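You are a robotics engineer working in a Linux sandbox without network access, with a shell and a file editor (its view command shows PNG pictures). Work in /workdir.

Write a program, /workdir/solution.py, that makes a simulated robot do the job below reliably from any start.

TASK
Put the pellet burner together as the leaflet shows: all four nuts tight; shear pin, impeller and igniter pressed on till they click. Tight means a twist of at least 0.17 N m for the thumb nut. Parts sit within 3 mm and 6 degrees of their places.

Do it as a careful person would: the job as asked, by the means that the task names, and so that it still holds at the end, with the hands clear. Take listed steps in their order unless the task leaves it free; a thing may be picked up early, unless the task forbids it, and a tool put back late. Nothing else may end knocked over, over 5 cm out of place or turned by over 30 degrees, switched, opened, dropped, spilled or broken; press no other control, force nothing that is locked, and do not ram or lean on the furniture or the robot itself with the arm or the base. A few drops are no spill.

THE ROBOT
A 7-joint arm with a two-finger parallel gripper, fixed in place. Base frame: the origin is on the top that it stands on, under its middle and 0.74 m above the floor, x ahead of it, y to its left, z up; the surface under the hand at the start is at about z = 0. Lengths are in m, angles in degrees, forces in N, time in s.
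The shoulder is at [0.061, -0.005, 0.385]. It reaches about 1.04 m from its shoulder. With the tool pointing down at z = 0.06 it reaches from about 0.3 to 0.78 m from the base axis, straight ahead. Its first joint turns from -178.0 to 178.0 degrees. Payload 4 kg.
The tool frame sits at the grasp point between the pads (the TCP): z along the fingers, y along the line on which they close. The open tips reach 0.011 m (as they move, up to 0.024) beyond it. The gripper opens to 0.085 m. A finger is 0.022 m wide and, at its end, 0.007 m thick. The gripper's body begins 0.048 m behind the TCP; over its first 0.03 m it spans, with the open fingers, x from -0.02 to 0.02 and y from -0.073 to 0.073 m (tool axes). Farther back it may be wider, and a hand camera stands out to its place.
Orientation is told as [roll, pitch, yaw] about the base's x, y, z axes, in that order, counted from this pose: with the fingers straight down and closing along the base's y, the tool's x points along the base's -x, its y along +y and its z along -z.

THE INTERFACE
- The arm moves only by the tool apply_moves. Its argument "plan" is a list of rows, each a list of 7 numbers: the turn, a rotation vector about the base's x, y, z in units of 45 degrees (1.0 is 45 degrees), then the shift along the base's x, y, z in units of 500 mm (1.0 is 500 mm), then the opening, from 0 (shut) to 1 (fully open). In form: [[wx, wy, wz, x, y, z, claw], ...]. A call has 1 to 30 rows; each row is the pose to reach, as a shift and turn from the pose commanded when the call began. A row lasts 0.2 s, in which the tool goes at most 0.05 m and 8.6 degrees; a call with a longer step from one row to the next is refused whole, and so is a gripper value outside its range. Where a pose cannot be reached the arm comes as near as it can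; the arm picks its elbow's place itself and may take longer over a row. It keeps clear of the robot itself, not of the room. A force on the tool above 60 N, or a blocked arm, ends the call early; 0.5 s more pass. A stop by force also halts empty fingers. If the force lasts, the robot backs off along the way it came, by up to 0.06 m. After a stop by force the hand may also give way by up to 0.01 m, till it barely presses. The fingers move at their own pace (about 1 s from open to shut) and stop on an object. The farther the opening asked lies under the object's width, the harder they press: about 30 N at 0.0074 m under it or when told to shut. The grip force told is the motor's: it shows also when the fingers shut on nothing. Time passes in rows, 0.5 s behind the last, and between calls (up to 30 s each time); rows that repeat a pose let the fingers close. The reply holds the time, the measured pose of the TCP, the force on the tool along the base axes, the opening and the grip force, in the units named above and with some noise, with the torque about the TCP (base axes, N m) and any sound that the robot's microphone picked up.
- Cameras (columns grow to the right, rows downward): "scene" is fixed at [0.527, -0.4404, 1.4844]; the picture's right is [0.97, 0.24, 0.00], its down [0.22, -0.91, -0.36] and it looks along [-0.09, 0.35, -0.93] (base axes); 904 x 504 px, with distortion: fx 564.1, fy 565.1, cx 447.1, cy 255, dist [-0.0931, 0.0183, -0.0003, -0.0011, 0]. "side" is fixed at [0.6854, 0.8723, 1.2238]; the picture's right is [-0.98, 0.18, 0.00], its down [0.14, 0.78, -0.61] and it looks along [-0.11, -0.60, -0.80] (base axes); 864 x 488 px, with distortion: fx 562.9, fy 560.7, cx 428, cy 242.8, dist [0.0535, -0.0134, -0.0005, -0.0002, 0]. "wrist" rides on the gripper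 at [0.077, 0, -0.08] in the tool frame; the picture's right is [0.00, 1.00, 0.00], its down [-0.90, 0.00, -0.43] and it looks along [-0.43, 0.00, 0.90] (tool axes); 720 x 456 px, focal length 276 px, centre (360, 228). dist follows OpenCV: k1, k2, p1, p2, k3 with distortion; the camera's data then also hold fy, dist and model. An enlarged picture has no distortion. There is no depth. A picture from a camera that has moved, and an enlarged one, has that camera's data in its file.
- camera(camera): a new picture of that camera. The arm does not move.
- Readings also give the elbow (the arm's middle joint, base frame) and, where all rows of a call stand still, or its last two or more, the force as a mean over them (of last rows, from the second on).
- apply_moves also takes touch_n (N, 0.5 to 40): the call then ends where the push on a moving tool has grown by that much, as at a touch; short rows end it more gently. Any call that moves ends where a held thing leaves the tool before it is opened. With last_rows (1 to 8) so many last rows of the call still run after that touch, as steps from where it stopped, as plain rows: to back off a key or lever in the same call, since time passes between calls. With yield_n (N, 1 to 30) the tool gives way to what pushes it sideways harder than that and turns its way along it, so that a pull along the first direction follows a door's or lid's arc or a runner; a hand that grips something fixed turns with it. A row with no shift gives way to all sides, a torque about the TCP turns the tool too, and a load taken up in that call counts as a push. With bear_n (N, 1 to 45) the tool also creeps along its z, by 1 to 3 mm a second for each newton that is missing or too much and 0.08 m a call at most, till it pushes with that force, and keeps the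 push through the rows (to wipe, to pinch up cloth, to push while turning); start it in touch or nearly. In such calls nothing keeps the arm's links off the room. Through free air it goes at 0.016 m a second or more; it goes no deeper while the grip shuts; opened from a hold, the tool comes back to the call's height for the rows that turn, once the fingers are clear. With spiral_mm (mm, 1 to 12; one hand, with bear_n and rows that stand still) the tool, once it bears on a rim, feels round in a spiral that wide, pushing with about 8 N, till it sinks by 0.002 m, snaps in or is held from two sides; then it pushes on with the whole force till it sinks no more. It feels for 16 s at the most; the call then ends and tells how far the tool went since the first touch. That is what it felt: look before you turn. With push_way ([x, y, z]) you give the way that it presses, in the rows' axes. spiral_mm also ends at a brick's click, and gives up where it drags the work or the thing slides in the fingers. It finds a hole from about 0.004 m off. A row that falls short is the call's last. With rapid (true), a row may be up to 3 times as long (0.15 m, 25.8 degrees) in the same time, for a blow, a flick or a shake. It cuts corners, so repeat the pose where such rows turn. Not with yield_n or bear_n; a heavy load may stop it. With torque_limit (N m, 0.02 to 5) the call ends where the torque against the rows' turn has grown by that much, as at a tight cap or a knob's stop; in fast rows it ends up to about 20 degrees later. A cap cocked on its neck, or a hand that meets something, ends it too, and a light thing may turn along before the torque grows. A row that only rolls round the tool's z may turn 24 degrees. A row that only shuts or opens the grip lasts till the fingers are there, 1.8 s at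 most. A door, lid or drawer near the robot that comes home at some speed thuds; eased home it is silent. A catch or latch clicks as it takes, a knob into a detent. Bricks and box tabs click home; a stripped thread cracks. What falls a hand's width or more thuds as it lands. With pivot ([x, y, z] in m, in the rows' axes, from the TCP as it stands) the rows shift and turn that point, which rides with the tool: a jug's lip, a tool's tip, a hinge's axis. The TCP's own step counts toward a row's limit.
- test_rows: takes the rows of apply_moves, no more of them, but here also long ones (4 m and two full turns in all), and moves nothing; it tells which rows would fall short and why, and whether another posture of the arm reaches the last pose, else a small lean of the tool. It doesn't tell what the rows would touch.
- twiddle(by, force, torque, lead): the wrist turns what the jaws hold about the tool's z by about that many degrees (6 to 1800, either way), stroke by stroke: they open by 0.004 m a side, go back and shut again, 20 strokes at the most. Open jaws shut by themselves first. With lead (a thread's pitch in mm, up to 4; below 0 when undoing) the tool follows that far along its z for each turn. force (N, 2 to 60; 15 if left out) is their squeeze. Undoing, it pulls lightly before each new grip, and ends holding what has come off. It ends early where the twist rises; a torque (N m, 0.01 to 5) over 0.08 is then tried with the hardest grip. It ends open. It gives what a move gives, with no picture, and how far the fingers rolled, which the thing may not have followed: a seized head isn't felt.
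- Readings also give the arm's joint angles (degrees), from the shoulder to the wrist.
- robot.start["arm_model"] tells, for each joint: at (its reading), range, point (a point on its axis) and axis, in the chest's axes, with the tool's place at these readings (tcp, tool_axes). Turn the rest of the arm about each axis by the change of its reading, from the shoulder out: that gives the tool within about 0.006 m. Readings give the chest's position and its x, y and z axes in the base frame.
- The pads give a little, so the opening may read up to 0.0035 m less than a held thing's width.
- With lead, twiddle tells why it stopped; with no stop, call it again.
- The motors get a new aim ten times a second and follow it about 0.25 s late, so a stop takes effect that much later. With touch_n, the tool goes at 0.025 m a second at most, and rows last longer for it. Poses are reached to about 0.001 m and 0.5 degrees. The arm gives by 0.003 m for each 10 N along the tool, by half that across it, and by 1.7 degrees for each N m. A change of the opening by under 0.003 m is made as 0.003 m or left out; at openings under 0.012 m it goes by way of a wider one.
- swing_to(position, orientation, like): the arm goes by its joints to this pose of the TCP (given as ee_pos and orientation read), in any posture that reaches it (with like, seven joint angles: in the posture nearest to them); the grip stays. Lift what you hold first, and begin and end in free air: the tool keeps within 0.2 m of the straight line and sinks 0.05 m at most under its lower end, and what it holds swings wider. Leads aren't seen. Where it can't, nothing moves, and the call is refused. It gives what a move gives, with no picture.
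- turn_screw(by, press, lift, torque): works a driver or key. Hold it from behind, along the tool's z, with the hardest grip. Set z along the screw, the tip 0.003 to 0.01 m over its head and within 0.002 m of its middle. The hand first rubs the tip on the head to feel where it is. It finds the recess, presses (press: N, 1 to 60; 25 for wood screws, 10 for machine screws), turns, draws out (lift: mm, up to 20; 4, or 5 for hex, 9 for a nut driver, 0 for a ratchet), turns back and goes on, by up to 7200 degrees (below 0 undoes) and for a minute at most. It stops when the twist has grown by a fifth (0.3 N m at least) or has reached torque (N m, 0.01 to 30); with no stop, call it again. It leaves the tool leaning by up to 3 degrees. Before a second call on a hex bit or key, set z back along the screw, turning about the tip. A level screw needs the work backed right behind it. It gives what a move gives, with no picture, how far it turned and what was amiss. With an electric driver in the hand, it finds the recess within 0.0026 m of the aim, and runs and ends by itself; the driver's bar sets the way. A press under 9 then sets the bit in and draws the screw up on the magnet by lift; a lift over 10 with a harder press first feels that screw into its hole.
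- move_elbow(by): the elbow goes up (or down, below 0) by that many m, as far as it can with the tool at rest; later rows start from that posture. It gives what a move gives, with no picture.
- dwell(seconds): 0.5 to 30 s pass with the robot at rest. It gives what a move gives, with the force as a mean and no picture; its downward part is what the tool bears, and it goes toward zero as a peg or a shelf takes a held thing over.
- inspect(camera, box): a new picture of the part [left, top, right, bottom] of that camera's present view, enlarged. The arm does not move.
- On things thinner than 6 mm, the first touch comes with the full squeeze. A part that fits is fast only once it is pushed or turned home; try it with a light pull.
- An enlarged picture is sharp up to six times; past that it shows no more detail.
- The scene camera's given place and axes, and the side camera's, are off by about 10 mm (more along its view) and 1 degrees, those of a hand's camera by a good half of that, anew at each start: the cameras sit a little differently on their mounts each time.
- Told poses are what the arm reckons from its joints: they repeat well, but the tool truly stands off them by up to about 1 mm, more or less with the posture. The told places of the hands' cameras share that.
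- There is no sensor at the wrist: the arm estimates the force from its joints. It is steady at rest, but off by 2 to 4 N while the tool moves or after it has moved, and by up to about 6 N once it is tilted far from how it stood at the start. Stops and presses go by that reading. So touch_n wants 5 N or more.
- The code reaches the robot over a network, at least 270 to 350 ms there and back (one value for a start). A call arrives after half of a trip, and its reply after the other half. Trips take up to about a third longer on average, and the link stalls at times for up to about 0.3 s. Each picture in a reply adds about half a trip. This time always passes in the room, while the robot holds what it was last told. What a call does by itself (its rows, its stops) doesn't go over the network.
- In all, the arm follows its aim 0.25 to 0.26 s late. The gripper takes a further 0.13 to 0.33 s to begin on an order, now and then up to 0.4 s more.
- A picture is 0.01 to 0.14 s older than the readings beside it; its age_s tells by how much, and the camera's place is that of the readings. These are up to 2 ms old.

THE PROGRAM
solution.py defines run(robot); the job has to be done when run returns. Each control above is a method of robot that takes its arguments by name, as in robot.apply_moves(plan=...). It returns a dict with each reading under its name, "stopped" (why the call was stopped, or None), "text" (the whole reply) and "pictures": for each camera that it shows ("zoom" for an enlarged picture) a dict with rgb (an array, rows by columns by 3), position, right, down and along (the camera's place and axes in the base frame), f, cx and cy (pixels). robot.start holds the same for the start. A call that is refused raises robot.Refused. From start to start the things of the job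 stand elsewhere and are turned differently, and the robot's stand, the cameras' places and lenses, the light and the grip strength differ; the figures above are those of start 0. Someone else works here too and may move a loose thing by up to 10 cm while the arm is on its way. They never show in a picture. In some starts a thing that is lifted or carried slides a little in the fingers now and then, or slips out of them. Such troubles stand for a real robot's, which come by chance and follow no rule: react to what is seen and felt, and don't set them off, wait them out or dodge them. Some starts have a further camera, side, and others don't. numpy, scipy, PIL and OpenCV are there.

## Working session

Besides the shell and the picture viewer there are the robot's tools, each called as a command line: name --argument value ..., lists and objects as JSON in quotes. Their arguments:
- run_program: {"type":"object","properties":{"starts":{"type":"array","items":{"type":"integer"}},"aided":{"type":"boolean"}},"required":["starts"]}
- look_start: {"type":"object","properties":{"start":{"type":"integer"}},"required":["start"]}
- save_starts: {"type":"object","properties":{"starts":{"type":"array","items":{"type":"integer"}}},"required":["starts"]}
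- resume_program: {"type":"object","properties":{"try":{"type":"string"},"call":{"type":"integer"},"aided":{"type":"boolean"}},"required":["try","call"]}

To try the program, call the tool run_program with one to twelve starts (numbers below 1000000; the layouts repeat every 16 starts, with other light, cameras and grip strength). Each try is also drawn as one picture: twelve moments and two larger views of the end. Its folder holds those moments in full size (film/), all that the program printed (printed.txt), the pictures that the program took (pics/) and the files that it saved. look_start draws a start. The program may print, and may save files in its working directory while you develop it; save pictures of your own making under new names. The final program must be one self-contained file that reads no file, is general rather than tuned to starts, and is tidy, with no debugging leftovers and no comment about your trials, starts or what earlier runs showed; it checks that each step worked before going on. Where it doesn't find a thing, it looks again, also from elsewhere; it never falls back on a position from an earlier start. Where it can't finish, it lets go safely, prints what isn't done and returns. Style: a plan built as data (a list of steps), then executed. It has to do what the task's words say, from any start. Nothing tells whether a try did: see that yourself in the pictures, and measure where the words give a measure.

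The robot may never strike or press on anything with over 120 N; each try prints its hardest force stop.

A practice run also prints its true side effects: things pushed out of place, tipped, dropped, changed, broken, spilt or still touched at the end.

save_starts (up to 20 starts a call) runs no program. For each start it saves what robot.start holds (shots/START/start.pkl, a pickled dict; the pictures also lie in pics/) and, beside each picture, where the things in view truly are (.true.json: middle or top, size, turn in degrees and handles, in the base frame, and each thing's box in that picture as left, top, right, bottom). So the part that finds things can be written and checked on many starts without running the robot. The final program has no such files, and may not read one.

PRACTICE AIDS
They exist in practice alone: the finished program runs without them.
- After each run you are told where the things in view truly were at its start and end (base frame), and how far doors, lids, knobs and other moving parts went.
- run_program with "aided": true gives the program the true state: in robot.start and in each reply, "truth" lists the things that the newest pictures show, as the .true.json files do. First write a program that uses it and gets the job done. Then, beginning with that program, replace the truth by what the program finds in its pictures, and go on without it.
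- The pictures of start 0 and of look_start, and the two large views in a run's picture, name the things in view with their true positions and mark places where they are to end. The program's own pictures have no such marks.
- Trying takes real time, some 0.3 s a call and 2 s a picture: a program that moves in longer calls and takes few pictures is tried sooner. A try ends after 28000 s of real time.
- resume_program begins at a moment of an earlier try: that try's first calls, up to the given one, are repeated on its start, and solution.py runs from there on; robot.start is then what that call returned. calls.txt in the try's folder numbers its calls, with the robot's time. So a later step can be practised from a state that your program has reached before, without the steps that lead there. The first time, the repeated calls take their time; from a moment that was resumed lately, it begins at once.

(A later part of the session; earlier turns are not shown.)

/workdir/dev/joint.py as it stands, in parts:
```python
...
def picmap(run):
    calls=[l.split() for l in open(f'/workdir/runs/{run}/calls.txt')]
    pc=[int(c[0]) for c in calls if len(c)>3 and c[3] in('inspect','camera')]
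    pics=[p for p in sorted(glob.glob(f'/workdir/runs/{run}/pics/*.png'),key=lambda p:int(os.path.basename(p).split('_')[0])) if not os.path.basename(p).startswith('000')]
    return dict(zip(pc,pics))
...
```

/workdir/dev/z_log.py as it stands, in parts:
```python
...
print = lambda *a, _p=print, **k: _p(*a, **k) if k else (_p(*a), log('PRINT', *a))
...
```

run_program --starts '[1,4,3,5,8,10]' --aided true

```text
start 1: the program ran to its end; ended at 1190 s after 523 calls; force stops 0; side effects: none; picture: runs/016_start1/film.png
truly, at the start (base frame, m): fire pot middle [0.036, -0.246, 0.03], turned 167.0 degrees; flame spreader middle [0.334, -0.316, 0.023], turned -80.0 degrees; combustion fan middle [0.318, 0.178, 0.013], turned 154.0 degrees; fan guard middle [0.199, 0.242, 0.004], turned -38.0 degrees; auger motor middle [0.286, 0.384, 0.037], turned -172.0 degrees; nylon bearing middle [0.418, 0.265, 0.014], turned 170.0 degrees; auger middle [0.457, -0.184, 0.019], turned -68.0 degrees; auger cover middle [0.504, 0.235, 0.024], turned 89.0 degrees; pellet funnel middle [0.472, -0.331, 0.023], turned 145.0 degrees; thumb nut middle [0.148, -0.398, 0.012], turned -54.0 degrees; thumb nut middle [0.212, -0.468, 0.012], turned 137.0 degrees; thumb nut middle [0.257, -0.626, 0.012], turned -51.0 degrees; thumb nut middle [0.345, -0.613, 0.012], turned 51.0 degrees; igniter rod middle [0.385, -0.414, 0.046], turned -57.0 degrees; cooling impeller middle [0.34, 0.282, 0.011], turned -151.0 degrees; shear pin middle [0.407, -0.447, 0.054], turned -57.0 degrees
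truly, at the end (base frame, m): fire pot middle [0.28, -0.192, 0.045], turned 91.0 degrees; flame spreader middle [0.334, -0.316, 0.023], turned -80.0 degrees; combustion fan middle [0.359, -0.06, 0.072], turned 90.0 degrees; fan guard middle [0.359, -0.06, 0.089], turned -90.0 degrees; auger motor middle [0.286, 0.384, 0.037], turned -172.0 degrees; nylon bearing middle [0.418, 0.265, 0.014], turned 170.0 degrees; auger middle [0.457, -0.184, 0.019], turned -68.0 degrees; auger cover middle [0.504, 0.235, 0.024], turned 89.0 degrees; pellet funnel middle [0.472, -0.331, 0.023], turned 145.0 degrees; thumb nut middle [0.342, -0.192, 0.074], turned -44.0 degrees; thumb nut middle [0.218, -0.192, 0.074], turned 122.0 degrees; thumb nut middle [0.383, -0.085, 0.104], turned -13.0 degrees; thumb nut middle [0.333, -0.036, 0.104], turned 86.0 degrees; igniter rod middle [0.385, -0.414, 0.046], turned -57.0 degrees; cooling impeller middle [0.34, 0.282, 0.011], turned -151.0 degrees; shear pin middle [0.407, -0.447, 0.054], turned -57.0 degrees
pot: the fingers met something on their way
nut: apply_moves was refused: row 1 steps farther than a row can; nothing moved
The burner is put together.

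start 4: the program ran to its end; ended at 1110 s after 497 calls; force stops 0; side effects: none; picture: runs/016_start4/film.png
truly, at the start (base frame, m): fire pot middle [0.31, -0.346, 0.03], turned -82.0 degrees; flame spreader middle [0.571, -0.466, 0.023], turned 171.0 degrees; combustion fan middle [0.146, 0.15, 0.013], turned -71.0 degrees; fan guard middle [0.171, 0.269, 0.004], turned -64.0 degrees; auger motor middle [0.496, 0.287, 0.037], turned -87.0 degrees; nylon bearing middle [0.449, 0.206, 0.014], turned -51.0 degrees; auger middle [0.434, 0.037, 0.013], turned 80.0 degrees; auger cover middle [0.34, 0.395, 0.024], turned 160.0 degrees; pellet funnel middle [0.568, -0.351, 0.023], turned 170.0 degrees; thumb nut middle [0.215, -0.466, 0.012], turned 108.0 degrees; thumb nut middle [0.41, -0.191, 0.012], turned -17.0 degrees; thumb nut middle [0.103, -0.152, 0.012], turned 93.0 degrees; thumb nut middle [0.169, -0.402, 0.012], turned 153.0 degrees; igniter rod middle [0.302, -0.448, 0.046], turned -107.0 degrees; cooling impeller middle [0.281, 0.172, 0.011], turned -136.0 degrees; shear pin middle [0.291, -0.487, 0.054], turned -107.0 degrees
truly, at the end (base frame, m): fire pot middle [0.28, -0.192, 0.045], turned -90.0 degrees; flame spreader middle [0.571, -0.466, 0.023], turned 171.0 degrees; combustion fan middle [0.358, -0.061, 0.073], turned -180.0 degrees; fan guard middle [0.358, -0.06, 0.089], turned 180.0 degrees; auger motor middle [0.496, 0.287, 0.037], turned -87.0 degrees; nylon bearing middle [0.449, 0.206, 0.014], turned -51.0 degrees; auger middle [0.434, 0.037, 0.013], turned 80.0 degrees; auger cover middle [0.34, 0.395, 0.024], turned 160.0 degrees; pellet funnel middle [0.568, -0.351, 0.023], turned 170.0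 degrees; thumb nut middle [0.383, -0.084, 0.105], turned 65.0 degrees; thumb nut middle [0.342, -0.192, 0.074], turned -66.0 degrees; thumb nut middle [0.218, -0.192, 0.075], turned -33.0 degrees; thumb nut middle [0.333, -0.035, 0.104], turned -132.0 degrees; igniter rod middle [0.302, -0.448, 0.046], turned -107.0 degrees; cooling impeller middle [0.281, 0.172, 0.011], turned -136.0 degrees; shear pin middle [0.291, -0.487, 0.054], turned -107.0 degrees
nut: the nut needs another hold
The burner is put together.

start 3: the program ran to its end; ended at 1631 s after 771 calls; force stops 0; side effects: none; picture: runs/016_start3/film.png
truly, at the start (base frame, m): fire pot middle [0.227, -0.445, 0.03], turned 100.0 degrees; flame spreader middle [0.314, -0.665, 0.023], turned -114.0 degrees; combustion fan middle [0.204, 0.088, 0.013], turned -63.0 degrees; fan guard middle [0.243, 0.322, 0.004], turned 108.0 degrees; auger motor middle [0.385, 0.131, 0.037], turned 29.0 degrees; nylon bearing middle [0.469, 0.283, 0.014], turned 81.0 degrees; auger middle [0.465, -0.53, 0.014], turned -93.0 degrees; auger cover middle [0.54, 0.191, 0.024], turned 75.0 degrees; pellet funnel middle [0.375, -0.481, 0.023], turned 49.0 degrees; thumb nut middle [0.143, -0.265, 0.012], turned -160.0 degrees; thumb nut middle [0.339, -0.38, 0.012], turned 37.0 degrees; thumb nut middle [0.09, -0.225, 0.012], turned -173.0 degrees; thumb nut middle [0.036, -0.349, 0.012], turned 85.0 degrees; igniter rod middle [0.222, -0.588, 0.046], turned -121.0 degrees; cooling impeller middle [0.451, 0.015, 0.011], turned -137.0 degrees; shear pin middle [0.201, -0.622, 0.054], turned -121.0 degrees
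truly, at the end (base frame, m): fire pot middle [0.227, -0.445, 0.03], turned 100.0 degrees; flame spreader middle [0.314, -0.665, 0.023], turned -114.0 degrees; combustion fan middle [0.204, 0.088, 0.013], turned -63.0 degrees; fan guard middle [0.243, 0.322, 0.004], turned 108.0 degrees; auger motor middle [0.281, -0.052, 0.097], turned -90.0 degrees; nylon bearing middle [0.28, -0.117, 0.074], turned 90.0 degrees; auger middle [0.28, -0.16, 0.078], turned -90.0 degrees; auger cover middle [0.54, 0.191, 0.024], turned 75.0 degrees; pellet funnel middle [0.375, -0.481, 0.023], turned 49.0 degrees; thumb nut middle [0.143, -0.265, 0.012], turned -160.0 degrees; thumb nut middle [0.339, -0.38, 0.012], turned 37.0 degrees; thumb nut middle [0.09, -0.225, 0.012], turned -173.0 degrees; thumb nut middle [0.036, -0.349, 0.012], turned 85.0 degrees; igniter rod middle [0.222, -0.588, 0.046], turned -121.0 degrees; cooling impeller middle [0.451, 0.015, 0.011], turned -137.0 degrees; shear pin middle [0.515, 0.335, 0.009], turned -67.0 degrees
pin: the pin does not go in
pin: the pin cannot be fitted as it is held
pin: the pin did not come up
pin: the pin did not come up
pin: the pin needs another hold
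pin: the pin needs another hold
pin: the pin needs another hold
pin: the pin needs another hold
pin: the pin needs another hold
pin: the pin needs another hold
pin: the pin was not where it had been
pin: the pin cannot be held so that it fits
pin: the pin cannot be held so that it fits
pin: a swing was stopped: the held thing left the tool; the commanded pose is now the measured one
Stopped, as the pin could not be fitted. Not fitted: pin, impeller.

start 5: the program ran to its end; ended at 536 s after 260 calls; force stops 0; side effects: none; picture: runs/016_start5/film.png
truly, at the start (base frame, m): fire pot middle [0.525, -0.428, 0.03], turned -155.0 degrees; flame spreader middle [0.374, -0.462, 0.023], turned 90.0 degrees; combustion fan middle [0.23, 0.203, 0.013], turned -113.0 degrees; fan guard middle [0.212, 0.295, 0.004], turned 0.0 degrees; auger motor middle [0.518, 0.268, 0.037], turned -3.0 degrees; nylon bearing middle [0.308, 0.233, 0.014], turned 20.0 degrees; auger middle [0.463, -0.099, 0.02], turned -65.0 degrees; auger cover middle [0.384, 0.146, 0.024], turned 21.0 degrees; pellet funnel middle [0.281, -0.344, 0.023], turned 165.0 degrees; thumb nut middle [0.034, -0.505, 0.012], turned 34.0 degrees; thumb nut middle [0.101, -0.247, 0.012], turned -41.0 degrees; thumb nut middle [0.394, -0.379, 0.012], turned 161.0 degrees; thumb nut middle [0.159, -0.464, 0.012], turned -37.0 degrees; igniter rod middle [0.239, -0.488, 0.046], turned -106.0 degrees; cooling impeller middle [0.43, 0.369, 0.011], turned 126.0 degrees; shear pin middle [0.228, -0.526, 0.054], turned -106.0 degrees
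truly, at the end (base frame, m): fire pot middle [0.525, -0.428, 0.03], turned -155.0 degrees; flame spreader middle [0.374, -0.462, 0.023], turned 90.0 degrees; combustion fan middle [0.23, 0.203, 0.013], turned -113.0 degrees; fan guard middle [0.212, 0.295, 0.004], turned 0.0 degrees; auger motor middle [0.279, 0.048, 0.097], turned -91.0 degrees; nylon bearing middle [0.279, -0.017, 0.074], turned -90.0 degrees; auger middle [0.279, -0.06, 0.078], turned -90.0 degrees; auger cover middle [0.384, 0.146, 0.024], turned 21.0 degrees; pellet funnel middle [0.281, -0.344, 0.023], turned 165.0 degrees; thumb nut middle [0.033, -0.505, 0.012], turned 36.0 degrees; thumb nut middle [0.101, -0.247, 0.012], turned -41.0 degrees; thumb nut middle [0.394, -0.379, 0.012], turned 161.0 degrees; thumb nut middle [0.159, -0.464, 0.012], turned -37.0 degrees; igniter rod middle [0.239, -0.487, 0.046], turned -106.0 degrees; cooling impeller middle [0.43, 0.369, 0.011], turned 126.0 degrees; shear pin middle [-0.026, 0.377, 0.009], turned -56.0 degrees
pin: the pin cannot be fitted as it is held
pin: a swing was stopped: the held thing left the tool; the commanded pose is now the measured one
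pin: there is no room to lay the pin down
pin: there is no room to lay the pin down
pin: there is no room to lay the pin down
pin: there is no room to lay the pin down
pin: there is no room to lay the pin down
pin: there is no room to lay the pin down
pin: there is no room to lay the pin down
pin: there is no room to lay the pin down
pin: there is no room to lay the pin down
pin: there is no room to lay the pin down
pin: there is no room to lay the pin down
pin: there is no room to lay the pin down
Stopped, as the pin could not be fitted. Not fitted: pin, impeller.

start 8: the program ran to its end; ended at 524 s after 251 calls; force stops 0; side effects: none; picture: runs/016_start8/film.png
truly, at the start (base frame, m): fire pot middle [0.342, -0.534, 0.03], turned -170.0 degrees; flame spreader middle [0.21, -0.623, 0.023], turned 116.0 degrees; combustion fan middle [0.168, 0.153, 0.013], turned -63.0 degrees; fan guard middle [0.371, 0.344, 0.004], turned -105.0 degrees; auger motor middle [0.282, 0.135, 0.037], turned -103.0 degrees; auger middle [0.362, -0.055, 0.014], turned 88.0 degrees; auger cover middle [0.433, 0.195, 0.024], turned 35.0 degrees; pellet funnel middle [0.373, -0.285, 0.023], turned -177.0 degrees; thumb nut middle [0.034, -0.415, 0.012], turned 26.0 degrees; thumb nut middle [0.041, -0.253, 0.012], turned -151.0 degrees; thumb nut middle [0.427, -0.433, 0.012], turned 148.0 degrees; thumb nut middle [0.069, -0.641, 0.012], turned 71.0 degrees; igniter rod middle [0.16, -0.469, 0.046], turned -87.0 degrees; cooling impeller middle [0.19, 0.29, 0.011], turned 104.0 degrees; shear pin middle [0.162, -0.509, 0.054], turned -87.0 degrees; pin stand middle [0.161, -0.489, 0.028], turned -87.0 degrees
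truly, at the end (base frame, m): fire pot middle [0.342, -0.534, 0.03], turned -170.0 degrees; flame spreader middle [0.21, -0.623, 0.023], turned 116.0 degrees; combustion fan middle [0.168, 0.153, 0.013], turned -63.0 degrees; fan guard middle [0.371, 0.344, 0.004], turned -105.0 degrees; auger motor middle [0.23, -0.002, 0.097], turned -90.0 degrees; nylon bearing middle [0.23, -0.066, 0.074], turned 88.0 degrees; auger middle [0.23, -0.109, 0.078], turned -90.0 degrees; auger cover middle [0.433, 0.195, 0.024], turned 35.0 degrees; pellet funnel middle [0.373, -0.285, 0.023], turned -177.0 degrees; thumb nut middle [0.034, -0.415, 0.012], turned 26.0 degrees; thumb nut middle [0.041, -0.253, 0.012], turned -151.0 degrees; thumb nut middle [0.427, -0.433, 0.012], turned 148.0 degrees; thumb nut middle [0.069, -0.641, 0.012], turned 71.0 degrees; igniter rod middle [0.16, -0.469, 0.046], turned -87.0 degrees; cooling impeller middle [0.19, 0.29, 0.011], turned 104.0 degrees; shear pin middle [0.172, -0.605, 0.009], turned 143.0 degrees
auger: the auger needs another hold
auger: the auger needs another hold
auger: the auger needs another hold
auger: the auger needs another hold
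auger: the auger needs another hold
auger: the auger needs another hold
auger: the auger has left the fingers
auger: the auger needs another hold
pin: there is no room to lay the pin down
pin: there is no room to lay the pin down
pin: there is no room to lay the pin down
pin: there is no room to lay the pin down
pin: there is no room to lay the pin down
pin: there is no room to lay the pin down
pin: there is no room to lay the pin down
pin: there is no room to lay the pin down
pin: there is no room to lay the pin down
pin: there is no room to lay the pin down
pin: there is no room to lay the pin down
pin: there is no room to lay the pin down
pin: there is no room to lay the pin down
pin: there is no room to lay the pin down
Stopped, as the pin could not be fitted. Not fitted: pin, impeller.

start 10: the program ran to its end; ended at 301 s after 143 calls; force stops 0; side effects: none; picture: runs/016_start10/film.png
truly, at the start (base frame, m): fire pot middle [0.235, 0.177, 0.03], turned -160.0 degrees; flame spreader middle [0.074, 0.241, 0.023], turned -117.0 degrees; combustion fan middle [0.771, 0.499, 0.013], turned -141.0 degrees; fan guard middle [0.882, 0.477, 0.004], turned 8.0 degrees; auger motor middle [0.773, 0.246, 0.037], turned 76.0 degrees; nylon bearing middle [0.766, 0.116, 0.014], turned 66.0 degrees; auger middle [0.594, 0.129, 0.02], turned 177.0 degrees; auger cover middle [0.789, 0.007, 0.024], turned -126.0 degrees; pellet funnel middle [0.421, 0.131, 0.023], turned 90.0 degrees; thumb nut middle [0.298, 0.348, 0.012], turned 70.0 degrees; thumb nut middle [0.33, 0.492, 0.012], turned -159.0 degrees; thumb nut middle [0.494, 0.421, 0.012], turned 118.0 degrees; thumb nut middle [0.242, 0.578, 0.012], turned 179.0 degrees; igniter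 rod middle [0.205, 0.347, 0.046], turned -171.0 degrees; cooling impeller middle [0.961, 0.211, 0.011], turned 167.0 degrees; shear pin middle [0.166, 0.341, 0.054], turned -171.0 degrees
truly, at the end (base frame, m): fire pot middle [0.235, 0.177, 0.03], turned -160.0 degrees; flame spreader middle [0.074, 0.241, 0.023], turned -117.0 degrees; combustion fan middle [0.771, 0.499, 0.013], turned -141.0 degrees; fan guard middle [0.882, 0.477, 0.004], turned 8.0 degrees; auger motor middle [0.648, 0.319, 0.097], turned -180.0 degrees; nylon bearing middle [0.584, 0.32, 0.074], turned -180.0 degrees; auger middle [0.542, 0.32, 0.078], turned -180.0 degrees; auger cover middle [0.74, -0.059, 0.024], turned -126.0 degrees; pellet funnel middle [0.421, 0.131, 0.023], turned 90.0 degrees; thumb nut middle [0.298, 0.348, 0.012], turned 70.0 degrees; thumb nut middle [0.33, 0.492, 0.012], turned -159.0 degrees; thumb nut middle [0.494, 0.421, 0.012], turned 118.0 degrees; thumb nut middle [0.242, 0.578, 0.012], turned 179.0 degrees; igniter rod middle [0.205, 0.347, 0.046], turned -171.0 degrees; cooling impeller middle [0.961, 0.211, 0.011], turned 167.0 degrees; shear pin middle [0.407, 0.5, 0.009], turned -163.0 degrees
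pin: the pin can be neither held nor pushed
pin: the pin can be neither held nor pushed
pin: the pin can be neither held nor pushed
pin: the pin can be neither held nor pushed
pin: the pin can be neither held nor pushed
pin: the pin can be neither held nor pushed
pin: the pin can be neither held nor pushed
pin: the pin can be neither held nor pushed
pin: the pin can be neither held nor pushed
pin: the pin can be neither held nor pushed
pin: the pin can be neither held nor pushed
pin: the pin can be neither held nor pushed
pin: the pin can be neither held nor pushed
pin: the pin can be neither held nor pushed
Stopped, as the pin could not be fitted. Not fitted: pin, impeller.
```

```bash
cd /workdir; for k in 3 5 8 10; do echo "=== $k"; grep -A48 -m1 'FIT pin' runs/016_start$k/log.txt | cut -c1-230 | sed 's/apply_moves/mv/; s/ q \[[^]]*\]//; s/Mz [-0-9.]* //'; done
```

```text
=== 3
[154 260s] FIT pin snap 154
[154 260s] choose == pin hold (2.2 1.9 45.4 | [-0. -8.] -140.0) w 18 cost 0.6 open 32 cpu 3
[155 265s]    . mv 1  p [ 278.8 -172.   159.3] F [1. 2. 1.] w 36.0 g 0  
[156 270s]    . swing_to   p [ 200.6 -632.5  159.6] F [2. 2. 2.] w 36.0 g 0  
[157 271s]    . mv 1  p [ 200.9 -632.5  143.1] F [0. 2. 1.] w 36.0 g 0  
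[158 272s]    . mv 1  p [ 200.5 -631.6  142.3] F [0. 2. 1.] w 32.0 g 0  mean force: [0.25, 1.93, 1.0]
[159 272s] refit pin 1.19 (200.7 -621.8 37.6 | [ 1.2 -0.2] -113.4) d[-0.09  0.19 -0.08] r[0.   0.05 8.13] vs-truth [-0.62  0.34 -0.81] yaw -0 tilt 0 
[160 274s]    . mv 2  p [ 202.4 -629.8  128.1] F [-0.  1.  1.] w 32.0 g 0  
[161 277s]    . mv 10 {'touch_n': 6.0} p [ 201.4 -624.3   82.8] F [1. 2. 1.] w 32.0 g 0  
[162 278s]    . mv 1  p [ 201.4 -624.3   83.2] F [1. 2. 1.] w 17.5 g 35  mean force: [0.72, 2.1, 0.76]
[163 281s]    . mv 11 {'touch_n': 16.0} p [ 201.3 -624.3  136.4] F [1. 2. 2.] w 17.5 g 35  
[164 281s] gauge d[-0.43  0.27 -0.07] r[-0.52 -0.56  0.16] m [0.93 0.66] vs-truth [-0.65  0.51 -0.08] yaw -0 tilt 0 
[165 284s]    . mv 2  p [ 201.3 -624.1  210.3] F [1. 1. 0.] w 17.5 g 35  
[166 289s]    . swing_to   p [280.7 -79.9 210.6] F [-0.  1.  1.] w 17.5 g 35  
[167 290s]    . mv 1  p [280.6 -80.1 171.1] F [0. 0. 2.] w 17.5 g 35  
[168 292s]    . mv 1 {'touch_n': 9.0} p [280.4 -80.  136. ] F [-0.  1.  1.] w 17.5 g 35  
[169 292s] gauge d[-0.02  0.03 -0.16] r[-0.26 -0.39  0.08] m [0.91 0.66] vs-truth [ 0.26 -0.05 -0.02] yaw 0 tilt 0 
[170 292s] sight_seat d[ 0.66 -0.32  0.25] r[ 0.    0.   -0.33] mouth [ 0.04 -0.28] m [0.67 0.21] 
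[171 294s]    . mv 1  p [281.2 -81.  130.7] F [0. 0. 2.] w 17.5 g 36  
[172 295s]    . mv 1  p [281.1 -81.2 130.9] F [0. 0. 2.] w 17.5 g 34  
[173 296s]    . mv 1  p [280.7 -79.7 130.9] F [0. 0. 2.] w 17.5 g 35  
[174 297s]    . mv 1  p [280.6 -79.6 131. ] F [1. 0. 1.] w 17.5 g 35  
[175 299s]    . mv 4 {'touch_n': 6.0} p [280.8 -80.8 121.8] F [-1. -2.  6.] w 17.5 g 35  
[175 299s] sink by 11.0 -> 10.7 off [ 0.19 -0.95] 
[176 300s]    . mv 1  p [280.8 -80.7 121.7] F [-1. -2.  6.] w 17.5 g 35  
[177 302s]    . mv 5 {'touch_n': 9} p [280.8 -81.1 115.9] F [-1.  1.  5.] w 17.5 g 34 STOP stopped in row 5: touch
[177 302s] sink by 13.1 -> 4.8 off [ 0.15 -1.18] 
[178 303s]    . mv 3  p [280.7 -80.  135.2] F [1. 1. 0.] w 17.5 g 35  
[179 304s]    . mv 1 {'touch_n': 9.0} p [280.7 -80.2 136.5] F [1. 2. 0.] w 17.5 g 35  
[180 304s] gauge d[ 0.09  0.   -0.15] r[-0.12 -0.13  0.04] m [0.9  0.66] vs-truth [-0.56 -0.32  0.45] yaw 0 tilt 0 
[181 304s] sight_seat d[-0.39 -0.07  0.28] r[0.   0.   0.03] mouth [-0.39  0.04] m [0.66 0.21] 
[182 307s]    . mv 1  p [280.7 -80.7 131.5] F [1. 1. 2.] w 17.5 g 35  
[183 308s]    . mv 1  p [280.5 -82.  131.8] F [1. 2. 2.] w 17.5 g 35  
[184 309s]    . mv 1  p [279.9 -80.4 131.7] F [1. 2. 1.] w 17.5 g 35  
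[185 310s]    . mv 1  p [280.9 -81.  131.8] F [1. 3. 1.] w 17.5 g 35  
[186 312s]    . mv 4 {'touch_n': 6.0} p [280.6 -81.2 122.1] F [1. 3. 5.] w 17.5 g 35 STOP stopped in row 4: touch
[186 312s] sink by 11.9 -> 11.1 off [ 0.48 -1.11] 
[187 313s]    . mv 1  p [280.6 -81.3 122.1] F [1. 3. 5.] w 17.5 g 35  
[188 314s]    . mv 5 {'touch_n': 9} p [280.3 -81.7 116.1] F [0. 3. 6.] w 17.5 g 35 STOP stopped in row 5: touch
[188 314s] sink by 13.6 -> 5.1 off [ 0.18 -1.61] 
[189 316s]    . mv 3  p [280.5 -81.  135.2] F [0. 3. 1.] w 17.5 g 35  
[190 317s]    . mv 1 {'touch_n': 9.0} p [279.8 -80.6 136.5] F [0. 3. 1.] w 17.5 g 35  
[191 317s] gauge d[-0.14 -0.02 -0.1 ] r[ 0.   -0.51  0.01] m [0.89 0.66] vs-truth [-0.39  0.04  0.28] yaw 0 tilt 1 
[192 317s] sight_seat d[-0.23 -0.16 -0.2 ] r[ 0.    0.   -0.07] mouth [-0.16 -0.89] m [0.71 0.21] 
[193 319s]    . mv 1  p [279.2 -80.  131.7] F [0. 3. 2.] w 17.5 g 35  
[194 321s]    . mv 4 {'touch_n': 6.0} p [279.7 -79.9 121.7] F [-0.  1. -2.] w 17.5 g 35 STOP stopped in row 4: touch
[194 321s] sink by 11.8 -> 10.7 off [-0.55  0.13] 
[195 322s]    . mv 1  p [279.7 -79.9 121.7] F [-0.  0. -2.] w 17.5 g 35  
[196 324s]    . mv 5 {'touch_n': 9} p [279.8 -79.9 117.5] F [0. 2. 4.] w 17.5 g 34 STOP stopped in row 5: touch
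=== 5
[124 218s] FIT pin snap 124
[124 218s] choose == pin hold (-4.0 -2.3 45.9 | [  0. -12.] -150.0) w 18 cost 1.0 open 32 cpu 3
[125 223s]    . mv 1  p [288.8 -71.1 161.2] F [ 0. -0.  1.] w 36.4 g 0  
[126 228s]    . swing_to   p [ 229.8 -533.1  161. ] F [-0.  0. -0.] w 36.4 g 0  
[127 229s]    . mv 1  p [ 229.4 -533.6  142.9] F [-1.  0.  2.] w 36.4 g 0  
[128 230s]    . mv 1  p [ 229.4 -533.3  142.7] F [-1.  0.  1.] w 32.5 g 0  mean force: [-0.73, 0.47, 1.27]
[129 230s] refit pin 1.19 (229.2 -525.7 38.1 | [0.1 0. ] -105.4) d[0.46 0.01 0.11] r[-0.02 -0.02  0.36] vs-truth [ 1.2   0.34 -0.39] yaw -0 tilt 0 
[130 232s]    . mv 1  p [ 229.8 -530.   129.1] F [-1. -0.  1.] w 32.5 g 0  
[131 235s]    . mv 10 {'touch_n': 6.0} p [ 227.4 -521.4   83.9] F [-1. -1.  1.] w 32.5 g 0  
[132 236s]    . mv 1  p [ 227.4 -521.5   83.9] F [-0. -1.  1.] w 17.7 g 33  mean force: [-0.49, -0.73, 1.09]
[133 240s]    . mv 11 {'touch_n': 16.0} p [ 227.3 -520.9  137. ] F [-1. -1.  0.] w 17.7 g 33  
[134 240s] gauge d[-0.08 -0.41 -0.34] r[-0.11  0.23 -0.18] m [0.92 0.69] vs-truth [ 1.78 -0.22 -0.09] yaw 0 tilt 0 
[135 242s]    . mv 2  p [ 226.9 -520.9  211.3] F [-0.  0.  0.] w 17.7 g 34  
[136 245s]    . swing_to   p [ 401.2 -212.2  215.6] F [ 0. -0. -0.] w 17.7 g 34  
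[137 248s]    . swing_to   p [277.1  19.4 210.4] F [ 0. -1.  1.] w 17.7 g 34  
[138 249s]    . mv 1  p [276.   20.3 173.7] F [ 1. -2.  0.] w 17.7 g 34  
[139 251s]    . mv 1 {'touch_n': 9.0} p [276.3  20.3 138.3] F [-0. -1.  1.] w 17.7 g 34  
[140 251s] gauge d[ 0.09 -0.03 -0.2 ] r[-0.08 -0.06  0.  ] m [0.91 0.7 ] vs-truth [0.75 0.68 0.55] yaw 0 tilt 1 
[141 251s] sight_seat d[ 0.07 -0.11 -0.32] r[ 0.    0.   -0.09] mouth [-0.08 -0.34] m [0.79 0.27] 
[142 254s]    . mv 1  p [276.5  18.9 131.8] F [-0. -0.  0.] w 17.7 g 34  
[143 255s]    . mv 1  p [276.6  19.1 132. ] F [-0. -0.  0.] w 17.7 g 34  
[144 257s]    . mv 4 {'touch_n': 6.0} p [276.4  19.7 121.4] F [-0. -1.  2.] w 17.7 g 34  
[144 257s] sink by 11.4 -> 9.7 off [-0.32 -0.13] 
[145 258s]    . mv 1  p [276.4  19.7 121.4] F [-0. -0.  2.] w 17.7 g 34  
[146 260s]    . mv 5 {'touch_n': 9} p [276.5  18.8 116.4] F [-0.  0.  4.] w 17.7 g 34 STOP stopped in row 5: touch
[146 260s] sink by 12.2 -> 4.7 off [-0.22 -1.14] 
[147 261s]    . mv 3  p [276.5  19.7 136.5] F [ 0. -0. -0.] w 17.7 g 34  
[148 262s]    . mv 1 {'touch_n': 9.0} p [276.9  20.  136.2] F [-0.  0.  0.] w 17.7 g 33  
[149 262s] gauge d[ 0.31  0.02 -0.25] r[-0.08  0.42  0.03] m [0.89 0.71] vs-truth [0.53 0.03 0.41] yaw -0 tilt 1 
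[150 262s] sight_seat d[-0.45 -0.23 -0.07] r[ 0.    0.   -0.22] mouth [-0.46  0.32] m [0.78 0.25] 
[151 265s]    . mv 1  p [277.3  20.3 132. ] F [-0.  1.  1.] w 17.7 g 34  
[152 266s]    . mv 1  p [276.   20.9 132. ] F [0. 0. 1.] w 17.7 g 34  
[153 267s]    . mv 1  p [276.2  20.8 132.1] F [0. 0. 1.] w 17.7 g 34  
[154 268s]    . mv 1  p [276.6  19.9 132. ] F [0. 0. 1.] w 17.7 g 34  
[155 270s]    . mv 4 {'touch_n': 6.0} p [276.5  19.8 122.5] F [-0. -1. -1.] w 17.7 g 34 STOP stopped in row 4: touch
[155 270s] sink by 11.4 -> 10.8 off [-0.06  0.59] 
[156 271s]    . mv 1  p [276.5  19.8 122.5] F [-0. -1. -1.] w 17.7 g 34  
[157 273s]    . mv 5 {'touch_n': 9} p [276.9  19.6 118. ] F [-0. -1.  6.] w 17.7 g 34 STOP stopped in row 5: touch
[157 273s] sink by 13.3 -> 6.3 off [0.34 0.39] 
[158 274s]    . mv 2  p [276.3  19.9 136.5] F [ 0. -1.  0.] w 17.7 g 34  
[159 276s]    . mv 1 {'touch_n': 9.0} p [276.2  20.  136.1] F [ 1. -1. -0.] w 17.7 g 34  
[160 276s] gauge d[-0.23  0.05  0.03] r[-0.09 -0.55  0.05] m [0.93 0.71] vs-truth [0.22 0.18 0.33] yaw -0 tilt 1 
[161 276s] sight_seat d[-0.33 -0.81  0.51] r[0.   0.   0.32] mouth [-0.11  1.25] m [0.77 0.26] 
[162 278s]    . mv 1  p [275.3  19.1 131.2] F [ 1. -0.  0.] w 17.7 g 35  
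[163 280s]    . mv 4 {'touch_n': 6.0} p [275.5  19.2 123.6] F [ 1. -2.  5.] w 17.7 g 34  
[163 280s] sink by 10.2 -> 11.5 off [-0.21  0.49] 
[164 281s]    . mv 1  p [275.5  18.9 121.9] F [2. 0. 3.] w 17.7 g 34  
[165 283s]    . mv 5 {'touch_n': 9} p [275.4  17.5 116.7] F [2. 0. 5.] w 17.7 g 34 STOP stopped in row 5: touch
[165 283s] sink by 12.3 -> 4.6 off [-0.26 -1.04] 
=== 8
[237 480s] FIT pin snap 237
[237 480s] choose == pin hold (2.6 3.1 46.0 | [ -0. -35.] -130.0) w 18 cost 2.9 open 32 cpu 5
[238 486s]    . mv 1  p [ 238.2 -121.6  161.8] F [ 0.  1. -1.] w 36.4 g 0  
[239 492s]    . swing_to   p [ 193.  -531.8  161.3] F [1. 0. 0.] w 36.4 g 0  
[240 493s]    . mv 1  p [ 193.5 -531.7  132.9] F [ 1.  1. -1.] w 36.4 g 0  
[241 494s]    . mv 1  p [ 193.5 -531.6  132.8] F [ 1.  1. -1.] w 32.4 g 0  mean force: [0.88, 0.98, -0.66]
[242 494s] refit pin 1.12 (162.8 -508.6 37.5 | [ 1.  -0.2] -79.9) d[-1.69  0.82  0.59] r[0.06 0.13 7.47] vs-truth [ 0.57  0.41 -0.96] yaw 0 tilt 0 
[243 496s]    . mv 2  p [ 187.2 -522.7  120.7] F [1. 0. 0.] w 32.4 g 0  
[244 499s]    . mv 10 {'touch_n': 6.0} p [ 164.9 -509.3   82.8] F [1. 0. 0.] w 32.4 g 0  
[245 501s]    . mv 1  p [ 165.6 -509.5   83.5] F [1. 0. 1.] w 17.6 g 34  mean force: [0.91, 0.18, 0.58]
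[246 504s]    . mv 11 {'touch_n': 16.0} p [ 165.1 -510.1  137.3] F [ 1.  0. -1.] w 17.6 g 34  
[247 504s] gauge d[-0.22 -0.32 -0.11] r[ 0.01 -0.5  -0.12] m [0.86 0.79] vs-truth [ 0.99 -0.13  0.45] yaw 0 tilt 0 
[247 504s] PRINT pin: there is no room to lay the pin down
[247 504s] PRINT pin: there is no room to lay the pin down
[247 504s] PRINT pin: there is no room to lay the pin down
[247 504s] PRINT pin: there is no room to lay the pin down
[247 504s] PRINT pin: there is no room to lay the pin down
[247 504s] PRINT pin: there is no room to lay the pin down
[247 504s] PRINT pin: there is no room to lay the pin down
[247 504s] PRINT pin: there is no room to lay the pin down
[247 504s] PRINT pin: there is no room to lay the pin down
[247 504s] PRINT pin: there is no room to lay the pin down
[247 504s] PRINT pin: there is no room to lay the pin down
[247 504s] PRINT pin: there is no room to lay the pin down
[247 504s] PRINT pin: there is no room to lay the pin down
[247 504s] PRINT pin: there is no room to lay the pin down
[247 504s] PRINT Stopped, as the pin could not be fitted. Not fitted: pin, impeller.
[248 520s]    . mv 1  p [ 165.  -510.   137.1] F [ 1.  0. -1.] w 28.4 g 0  mean force: [0.8, 0.51, -1.35] | heard: thud
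[249 521s]    . mv 2  p [ 174.8 -515.8  153.4] F [ 1.  1. -1.] w 28.4 g 0  
[250 524s]    . mv 4  p [ 174.9 -515.6  299. ] F [ 0. -0. -1.] w 28.4 g 0  
[250 524s] END rss 371 cpu 91
=== 10
[105 199s] FIT pin snap 105
[105 199s] choose == pin hold (0.0 0.0 44.1 | [0. 0.] 60.0) w 18 cost 0.0 open 32 cpu 5
[106 206s]    . mv 1  p [527.6 318.8 158.2] F [-0.  1.  0.] w 36.1 g 0  
[107 212s]    . swing_to   p [166.6 341.2 157.9] F [ 1.  2. -0.] w 36.1 g 0  
[108 213s]    . mv 1  p [166.6 340.6 142.1] F [ 1.  1. -0.] w 36.1 g 0  
[109 214s]    . mv 1  p [166.4 340.4 141.7] F [ 1.  1. -0.] w 32.0 g 0  mean force: [0.9, 0.84, -0.31]
[110 214s] refit pin 1.18 (165.6 340.1 37.6 | [ 0.3 -0. ] -162.6) d[-0.21 -0.01 -0.01] r[ 0.01 -0.01  8.22] vs-truth [-0.46 -0.85 -0.88] yaw 0 tilt 0 
[111 216s]    . mv 2  p [166.  340.3 126.5] F [0. 1. 0.] w 32.0 g 0  
[112 218s]    . mv 10 {'touch_n': 6.0} p [166.1 340.7  82.1] F [ 0.  0. -1.] w 32.0 g 0  
[113 220s]    . mv 1  p [166.  340.6  82.1] F [-0.  0. -0.] w 17.7 g 38  mean force: [-0.23, 0.42, -0.54]
[114 223s]    . mv 11 {'touch_n': 16.0} p [166.1 340.6 134.9] F [ 0.  2. -1.] w 17.7 g 38  
[115 223s] gauge d[ 0.46  0.02 -1.59] r[0.37 0.26 0.01] m [0.92 0.65] vs-truth [-0.12  0.44  1.24] yaw 0 tilt 0 
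[116 226s]    . mv 1  p [166.2 340.1 178.2] F [-1.  1.  2.] w 17.7 g 38  
[117 231s]    . swing_to   p [531.3 541.4 177.8] F [-0.  0. -5.] w 17.7 g 38  
[118 232s]    . mv 2  p [531.7 541.7  95.8] F [ 2. -0. -2.] w 17.7 g 37  
[119 234s]    . mv 1  p [533.3 541.6  60.2] F [ 2. -0. -2.] w 17.7 g 38  
[120 236s]    . mv 10 {'touch_n': 6.0} p [530.9 540.6  30.1] F [ 1.  0. -2.] w 17.7 g 38  
[120 236s] sink by 28.0 -> -64.4 off [-108.87  250.47] 
[121 238s]    . mv 1  p [531. 541.  31.] F [ 0.  1. -1.] w 23.2 g 0  mean force: [0.5, 0.77, -1.74]
[122 239s]    . mv 4  p [549.6 506.9  62.4] F [ 2.  1. -5.] w 23.2 g 0  
[123 239s] refit pin 0.01 (513.8 569.1 2.6 | [-48.2 -14.7  -6.6] -163.1) d[0. 0. 0.] r[ 0.  0. -0.] vs-truth [112.86  58.76   3.48] yaw -0 tilt 92 
[124 241s]    . mv 2  p [549.7 506.9 136.4] F [ 1.  1. -3.] w 23.2 g 0  
[125 246s]    . swing_to   p [497.4 531.3 254.9] F [ 1.  3. -0.] w 23.2 g 0  
[126 246s]    . mv 1  p [497.6 531.2 254.9] F [ 1.  3. -0.] w 23.2 g 0  
[131 252s]    . swing_to   p [167.  341.7 212.2] F [0. 3. 0.] w 23.2 g 0  
[132 253s]    . mv 1  p [167.2 341.9 212.1] F [0. 3. 0.] w 23.2 g 0  
[133 253s] refit pin 0.25 (165.8 340.1 37.6 | [ 0.3 -0.1] -170.8) d[0. 0. 0.] r[0. 0. 0.] vs-truth [-241.24 -159.84   44.12] yaw 0 tilt 92 
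[134 259s]    . swing_to   p [532.6 525.4 254.6] F [ 1. -1. -2.] w 23.2 g 0  
[135 260s]    . mv 1  p [533.5 525.7 255.8] F [ 2.  1. -2.] w 23.2 g 0  
[139 260s] refit nut 1.12 (329.5 491.1 0.0 | [-0.1  0.2] -8.2) d[ 0.35 -0.87 -0.33] r[-0.22 -0.01 -7.02] vs-truth [-0.5  -0.86 -0.47] yaw -0 tilt 0 
[140 267s]    . swing_to   p [407.9 500.5 166.5] F [2. 2. 2.] w 23.2 g 0  
[141 268s]    . mv 1  p [407.2 500.6 167.7] F [0. 1. 0.] w 23.2 g 0  
[142 268s] refit pin 0.88 (396.7 510.5 4.0 | [-13.2  85.   12.2] -67.3) d[ 0.37 -0.41 -4.08] r[-4.22 -1.76 -0.23] vs-truth [-0.49 -1.57 -3.87] yaw -0 tilt 92 
[142 268s] look_round [519.86 558.76  12.48] 
[142 268s] lay_aside  cpu 3
[142 268s] choose == pin NONE cpu 6
[142 268s] PRINT pin: the pin can be neither held nor pushed
[142 268s] FIT pin snap 142
[142 268s] choose == pin NONE cpu 6
[142 268s] PRINT pin: the pin can be neither held nor pushed
[142 268s] FIT pin snap 142
[142 268s] choose == pin NONE cpu 6
[142 268s] PRINT pin: the pin can be neither held nor pushed
[142 268s] FIT pin snap 142
[142 268s] choose == pin NONE cpu 6
[142 268s] PRINT pin: the pin can be neither held nor pushed
[142 268s] FIT pin snap 142
[142 268s] choose == pin NONE cpu 6
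[142 268s] PRINT pin: the pin can be neither held nor pushed
```

```bash
cd /workdir; grep -A48 -m1 '== pin' runs/014_start0/log.txt | tail -34 | cut -c1-330 | sed 's/apply_moves/mv/; s/ q \[[^]]*\]//; s/Mz [-0-9.]* //'; cat /tmp/v.py /tmp/near.py; cd dev; python - <<'E'
from joint import *
for r,ns in (('016_start10',(110,115,142)),('016_start3',(164,169,170))):
    pm=picmap(r); print([pm[n] for n in ns])
E
```

```text
[182 351s]    . swing_to   p [498.7 102.5 209.7] F [-2. -1.  4.] w 17.6 g 30  
[183 352s]    . mv 1  p [498.2 102.6 173.5] F [ 0. -1.  1.] w 17.6 g 30  
[184 354s]    . mv 1 {'touch_n': 9.0} p [498.1 102.2 138.3] F [-0.  1.  2.] w 17.6 g 30  
[185 354s] gauge d[ 0.17 -0.06  0.02] r[ 0.06  0.22 -0.02] m [0.73 0.4 ] vs-truth [-1.02  0.26 -0.9 ] yaw -0 tilt 0 
[186 354s] sight_seat d[0.28 0.21 0.17] r[0.   0.   0.25] mouth [-0.35  0.67] m [0.77 0.23] 
[187 356s]    . mv 1  p [498.3 102.  132.4] F [0. 0. 1.] w 17.6 g 30  
[188 358s]    . mv 1  p [497.6 103.  132.8] F [-0. -0.  2.] w 17.6 g 30  
[189 358s]    . mv 1  p [497.6 102.9 132.7] F [-0. -0.  2.] w 17.6 g 30  
[190 359s]    . mv 1  p [497.6 102.9 132.7] F [-0. -0.  2.] w 17.6 g 30  
[191 361s]    . mv 4 {'touch_n': 6.0} p [498.1 103.1 120.6] F [ 0. -0.  2.] w 17.6 g 30  
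[191 361s] sink by 11.8 -> 8.6 off [-0.13  1.11] 
[192 362s]    . mv 1  p [498.4 102.3 120.8] F [1. 0. 2.] w 17.6 g 30  
[193 364s]    . mv 4 {'touch_n': 6.0} p [498.5 102.1 118. ] F [ 0. -1.  3.] w 17.6 g 29 STOP stopped in row 4: touch
[193 364s] sink by 11.3 -> 6.0 off [0.27 0.11] 
[194 381s]    . mv 2 {'bear_n': 8, 'spiral_mm': 3, 'push_way': [0, 0, -1]} p [493.6  97.4 112.1] F [ 4. -1.  9.] w 17.6 g 30  mean force: [0.47, 0.91, 8.74] | the tool went since the first touch: [-0.0049, -0.0048, -0.0057]
[195 382s]    . mv 1 {'touch_n': 6.0} p [493.8  97.8 112.3] F [-0.  0.  2.] w 17.6 g 29 STOP stopped in row 1: touch
[195 382s] sink by 2.6 -> 0.3 off [-3.83 -4.45] 
[196 384s]    . mv 1  p [493.4  97.9 111.2] F [-1. -0.  2.] w 27.2 g 0  mean force: [-0.74, 0.01, 1.93]
[197 385s]    . mv 2  p [493.9  99.1 132.3] F [1. 2. 1.] w 27.2 g 0  
[198 385s] check sits pin 0.92 (-102.8 -16.7 7.9 | [0.1 0.1] 129.8) d[ 0.39 -0.36  1.28] r[ 0.09  0.12 -0.  ] vs-truth [ 0.36 -0.3  -3.86] yaw -0 tilt 0 
[199 386s]    . mv 1  p [494.6 100.  147.1] F [-0.  1.  2.] w 27.2 g 0  
[200 387s]    . mv 1  p [496.2 100.  130.3] F [ 1. -0.  2.] w 27.2 g 0  
[201 389s]    . mv 1  p [496.4  99.8 130.7] F [ 2. -0.  2.] w 0.0 g 22  mean force: [1.66, -0.41, 2.11]
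[202 392s]    . mv 13 {'touch_n': 18} p [497.4  99.6 125.4] F [1. 2. 5.] w 0.0 g 20 STOP stopped in row 12: touch
[203 396s]    . mv 12 {'touch_n': 28} p [497.4  99.3 119.8] F [-7. -4. 29.] w 0.0 g 20  heard: snap
[204 396s]    . mv 1  p [495.6 101.4 124.6] F [-1.  0.  1.] w 0.0 g 22  
[205 398s]    . mv 1  p [495.7 101.6 125. ] F [-1.  0.  0.] w 34.9 g 0  mean force: [-0.97, 0.35, 0.59]
[207 400s]    . mv 2  p [496.1 101.6 190.9] F [ 0. -1.  0.] w 34.9 g 0  
[208 406s]    . swing_to   p [486.1  66.4 197.2] F [ 0. -0.  1.] w 34.9 g 0  
[209 406s]    . mv 1  p [487.2  66.4 197. ] F [ 0. -1.  2.] w 34.9 g 0  
[210 406s] check sits pin 1.30 (-103.1 -17.2 6.6 | [-0.2  0.2] 129.8) d[ 0.3   0.19 -0.02] r[-0.15  0.18 -0.  ] vs-truth [ 0.28  0.31 -1.15] yaw -0 tilt 1 
[210 406s] choose == cover hold (-34.2 2.5 66.3 | [ -0. -30.] -90.0) w 32 cost 4.0 open 46 cpu 4
[211 424s]    . swing_to   p [852.8  20.4 131.3] F [-1.  0.  2.] w 34.9 g 0  
[212 425s]    . mv 1  p [853.7  20.3 118.5] F [-1.  1.  0.] w 34.9 g 0  
import sys; sys.path.insert(0,'/workdir/dev')
from lib import *
ims=[cv2.imread(f'/workdir/runs/{p}.png')[:,:,::-1] for p in sys.argv[2:]]
mont(ims,2,'/tmp/m.png',float(sys.argv[1]),0.7)
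import sys,re,glob,os
# near.py run pattern k : picture names of the k-th picture calls after the log line with the pattern
run,pat=sys.argv[1:3]
L=open(f'/workdir/runs/{run}/log.txt').read().split('\n')
n=[int(re.match(r'\[(\d+)',l).group(1)) for l in L if pat in l][int(sys.argv[3]) if len(sys.argv)>3 else 0]
print(n)
calls=[l.split() for l in open(f'/workdir/runs/{run}/calls.txt')]
pc=[int(c[0]) for c in calls if c[3] in('inspect','camera')]
pics=[os.path.basename(p)[:-4] for p in sorted(glob.glob(f'/workdir/runs/{run}/pics/*.png'),key=lambda p:int(os.path.basename(p).split('_')[0])) if not os.path.basename(p).startswith('000')]
print(len(pc),len(pics),[(c,p) for c,p in zip(pc,pics) if c>=n][:10])
['/workdir/runs/016_start10/pics/133_zoom.png', '/workdir/runs/016_start10/pics/139_zoom.png', '/workdir/runs/016_start10/pics/169_zoom.png']
['/workdir/runs/016_start3/pics/191_zoom.png', '/workdir/runs/016_start3/pics/197_zoom.png', '/workdir/runs/016_start3/pics/198_wrist.png']
```

```bash
cd /workdir; python /tmp/v.py 1 016_start10/pics/133_zoom 016_start10/pics/139_zoom 016_start10/pics/169_zoom 016_start3/pics/197_zoom
```

```text
(no output)
```

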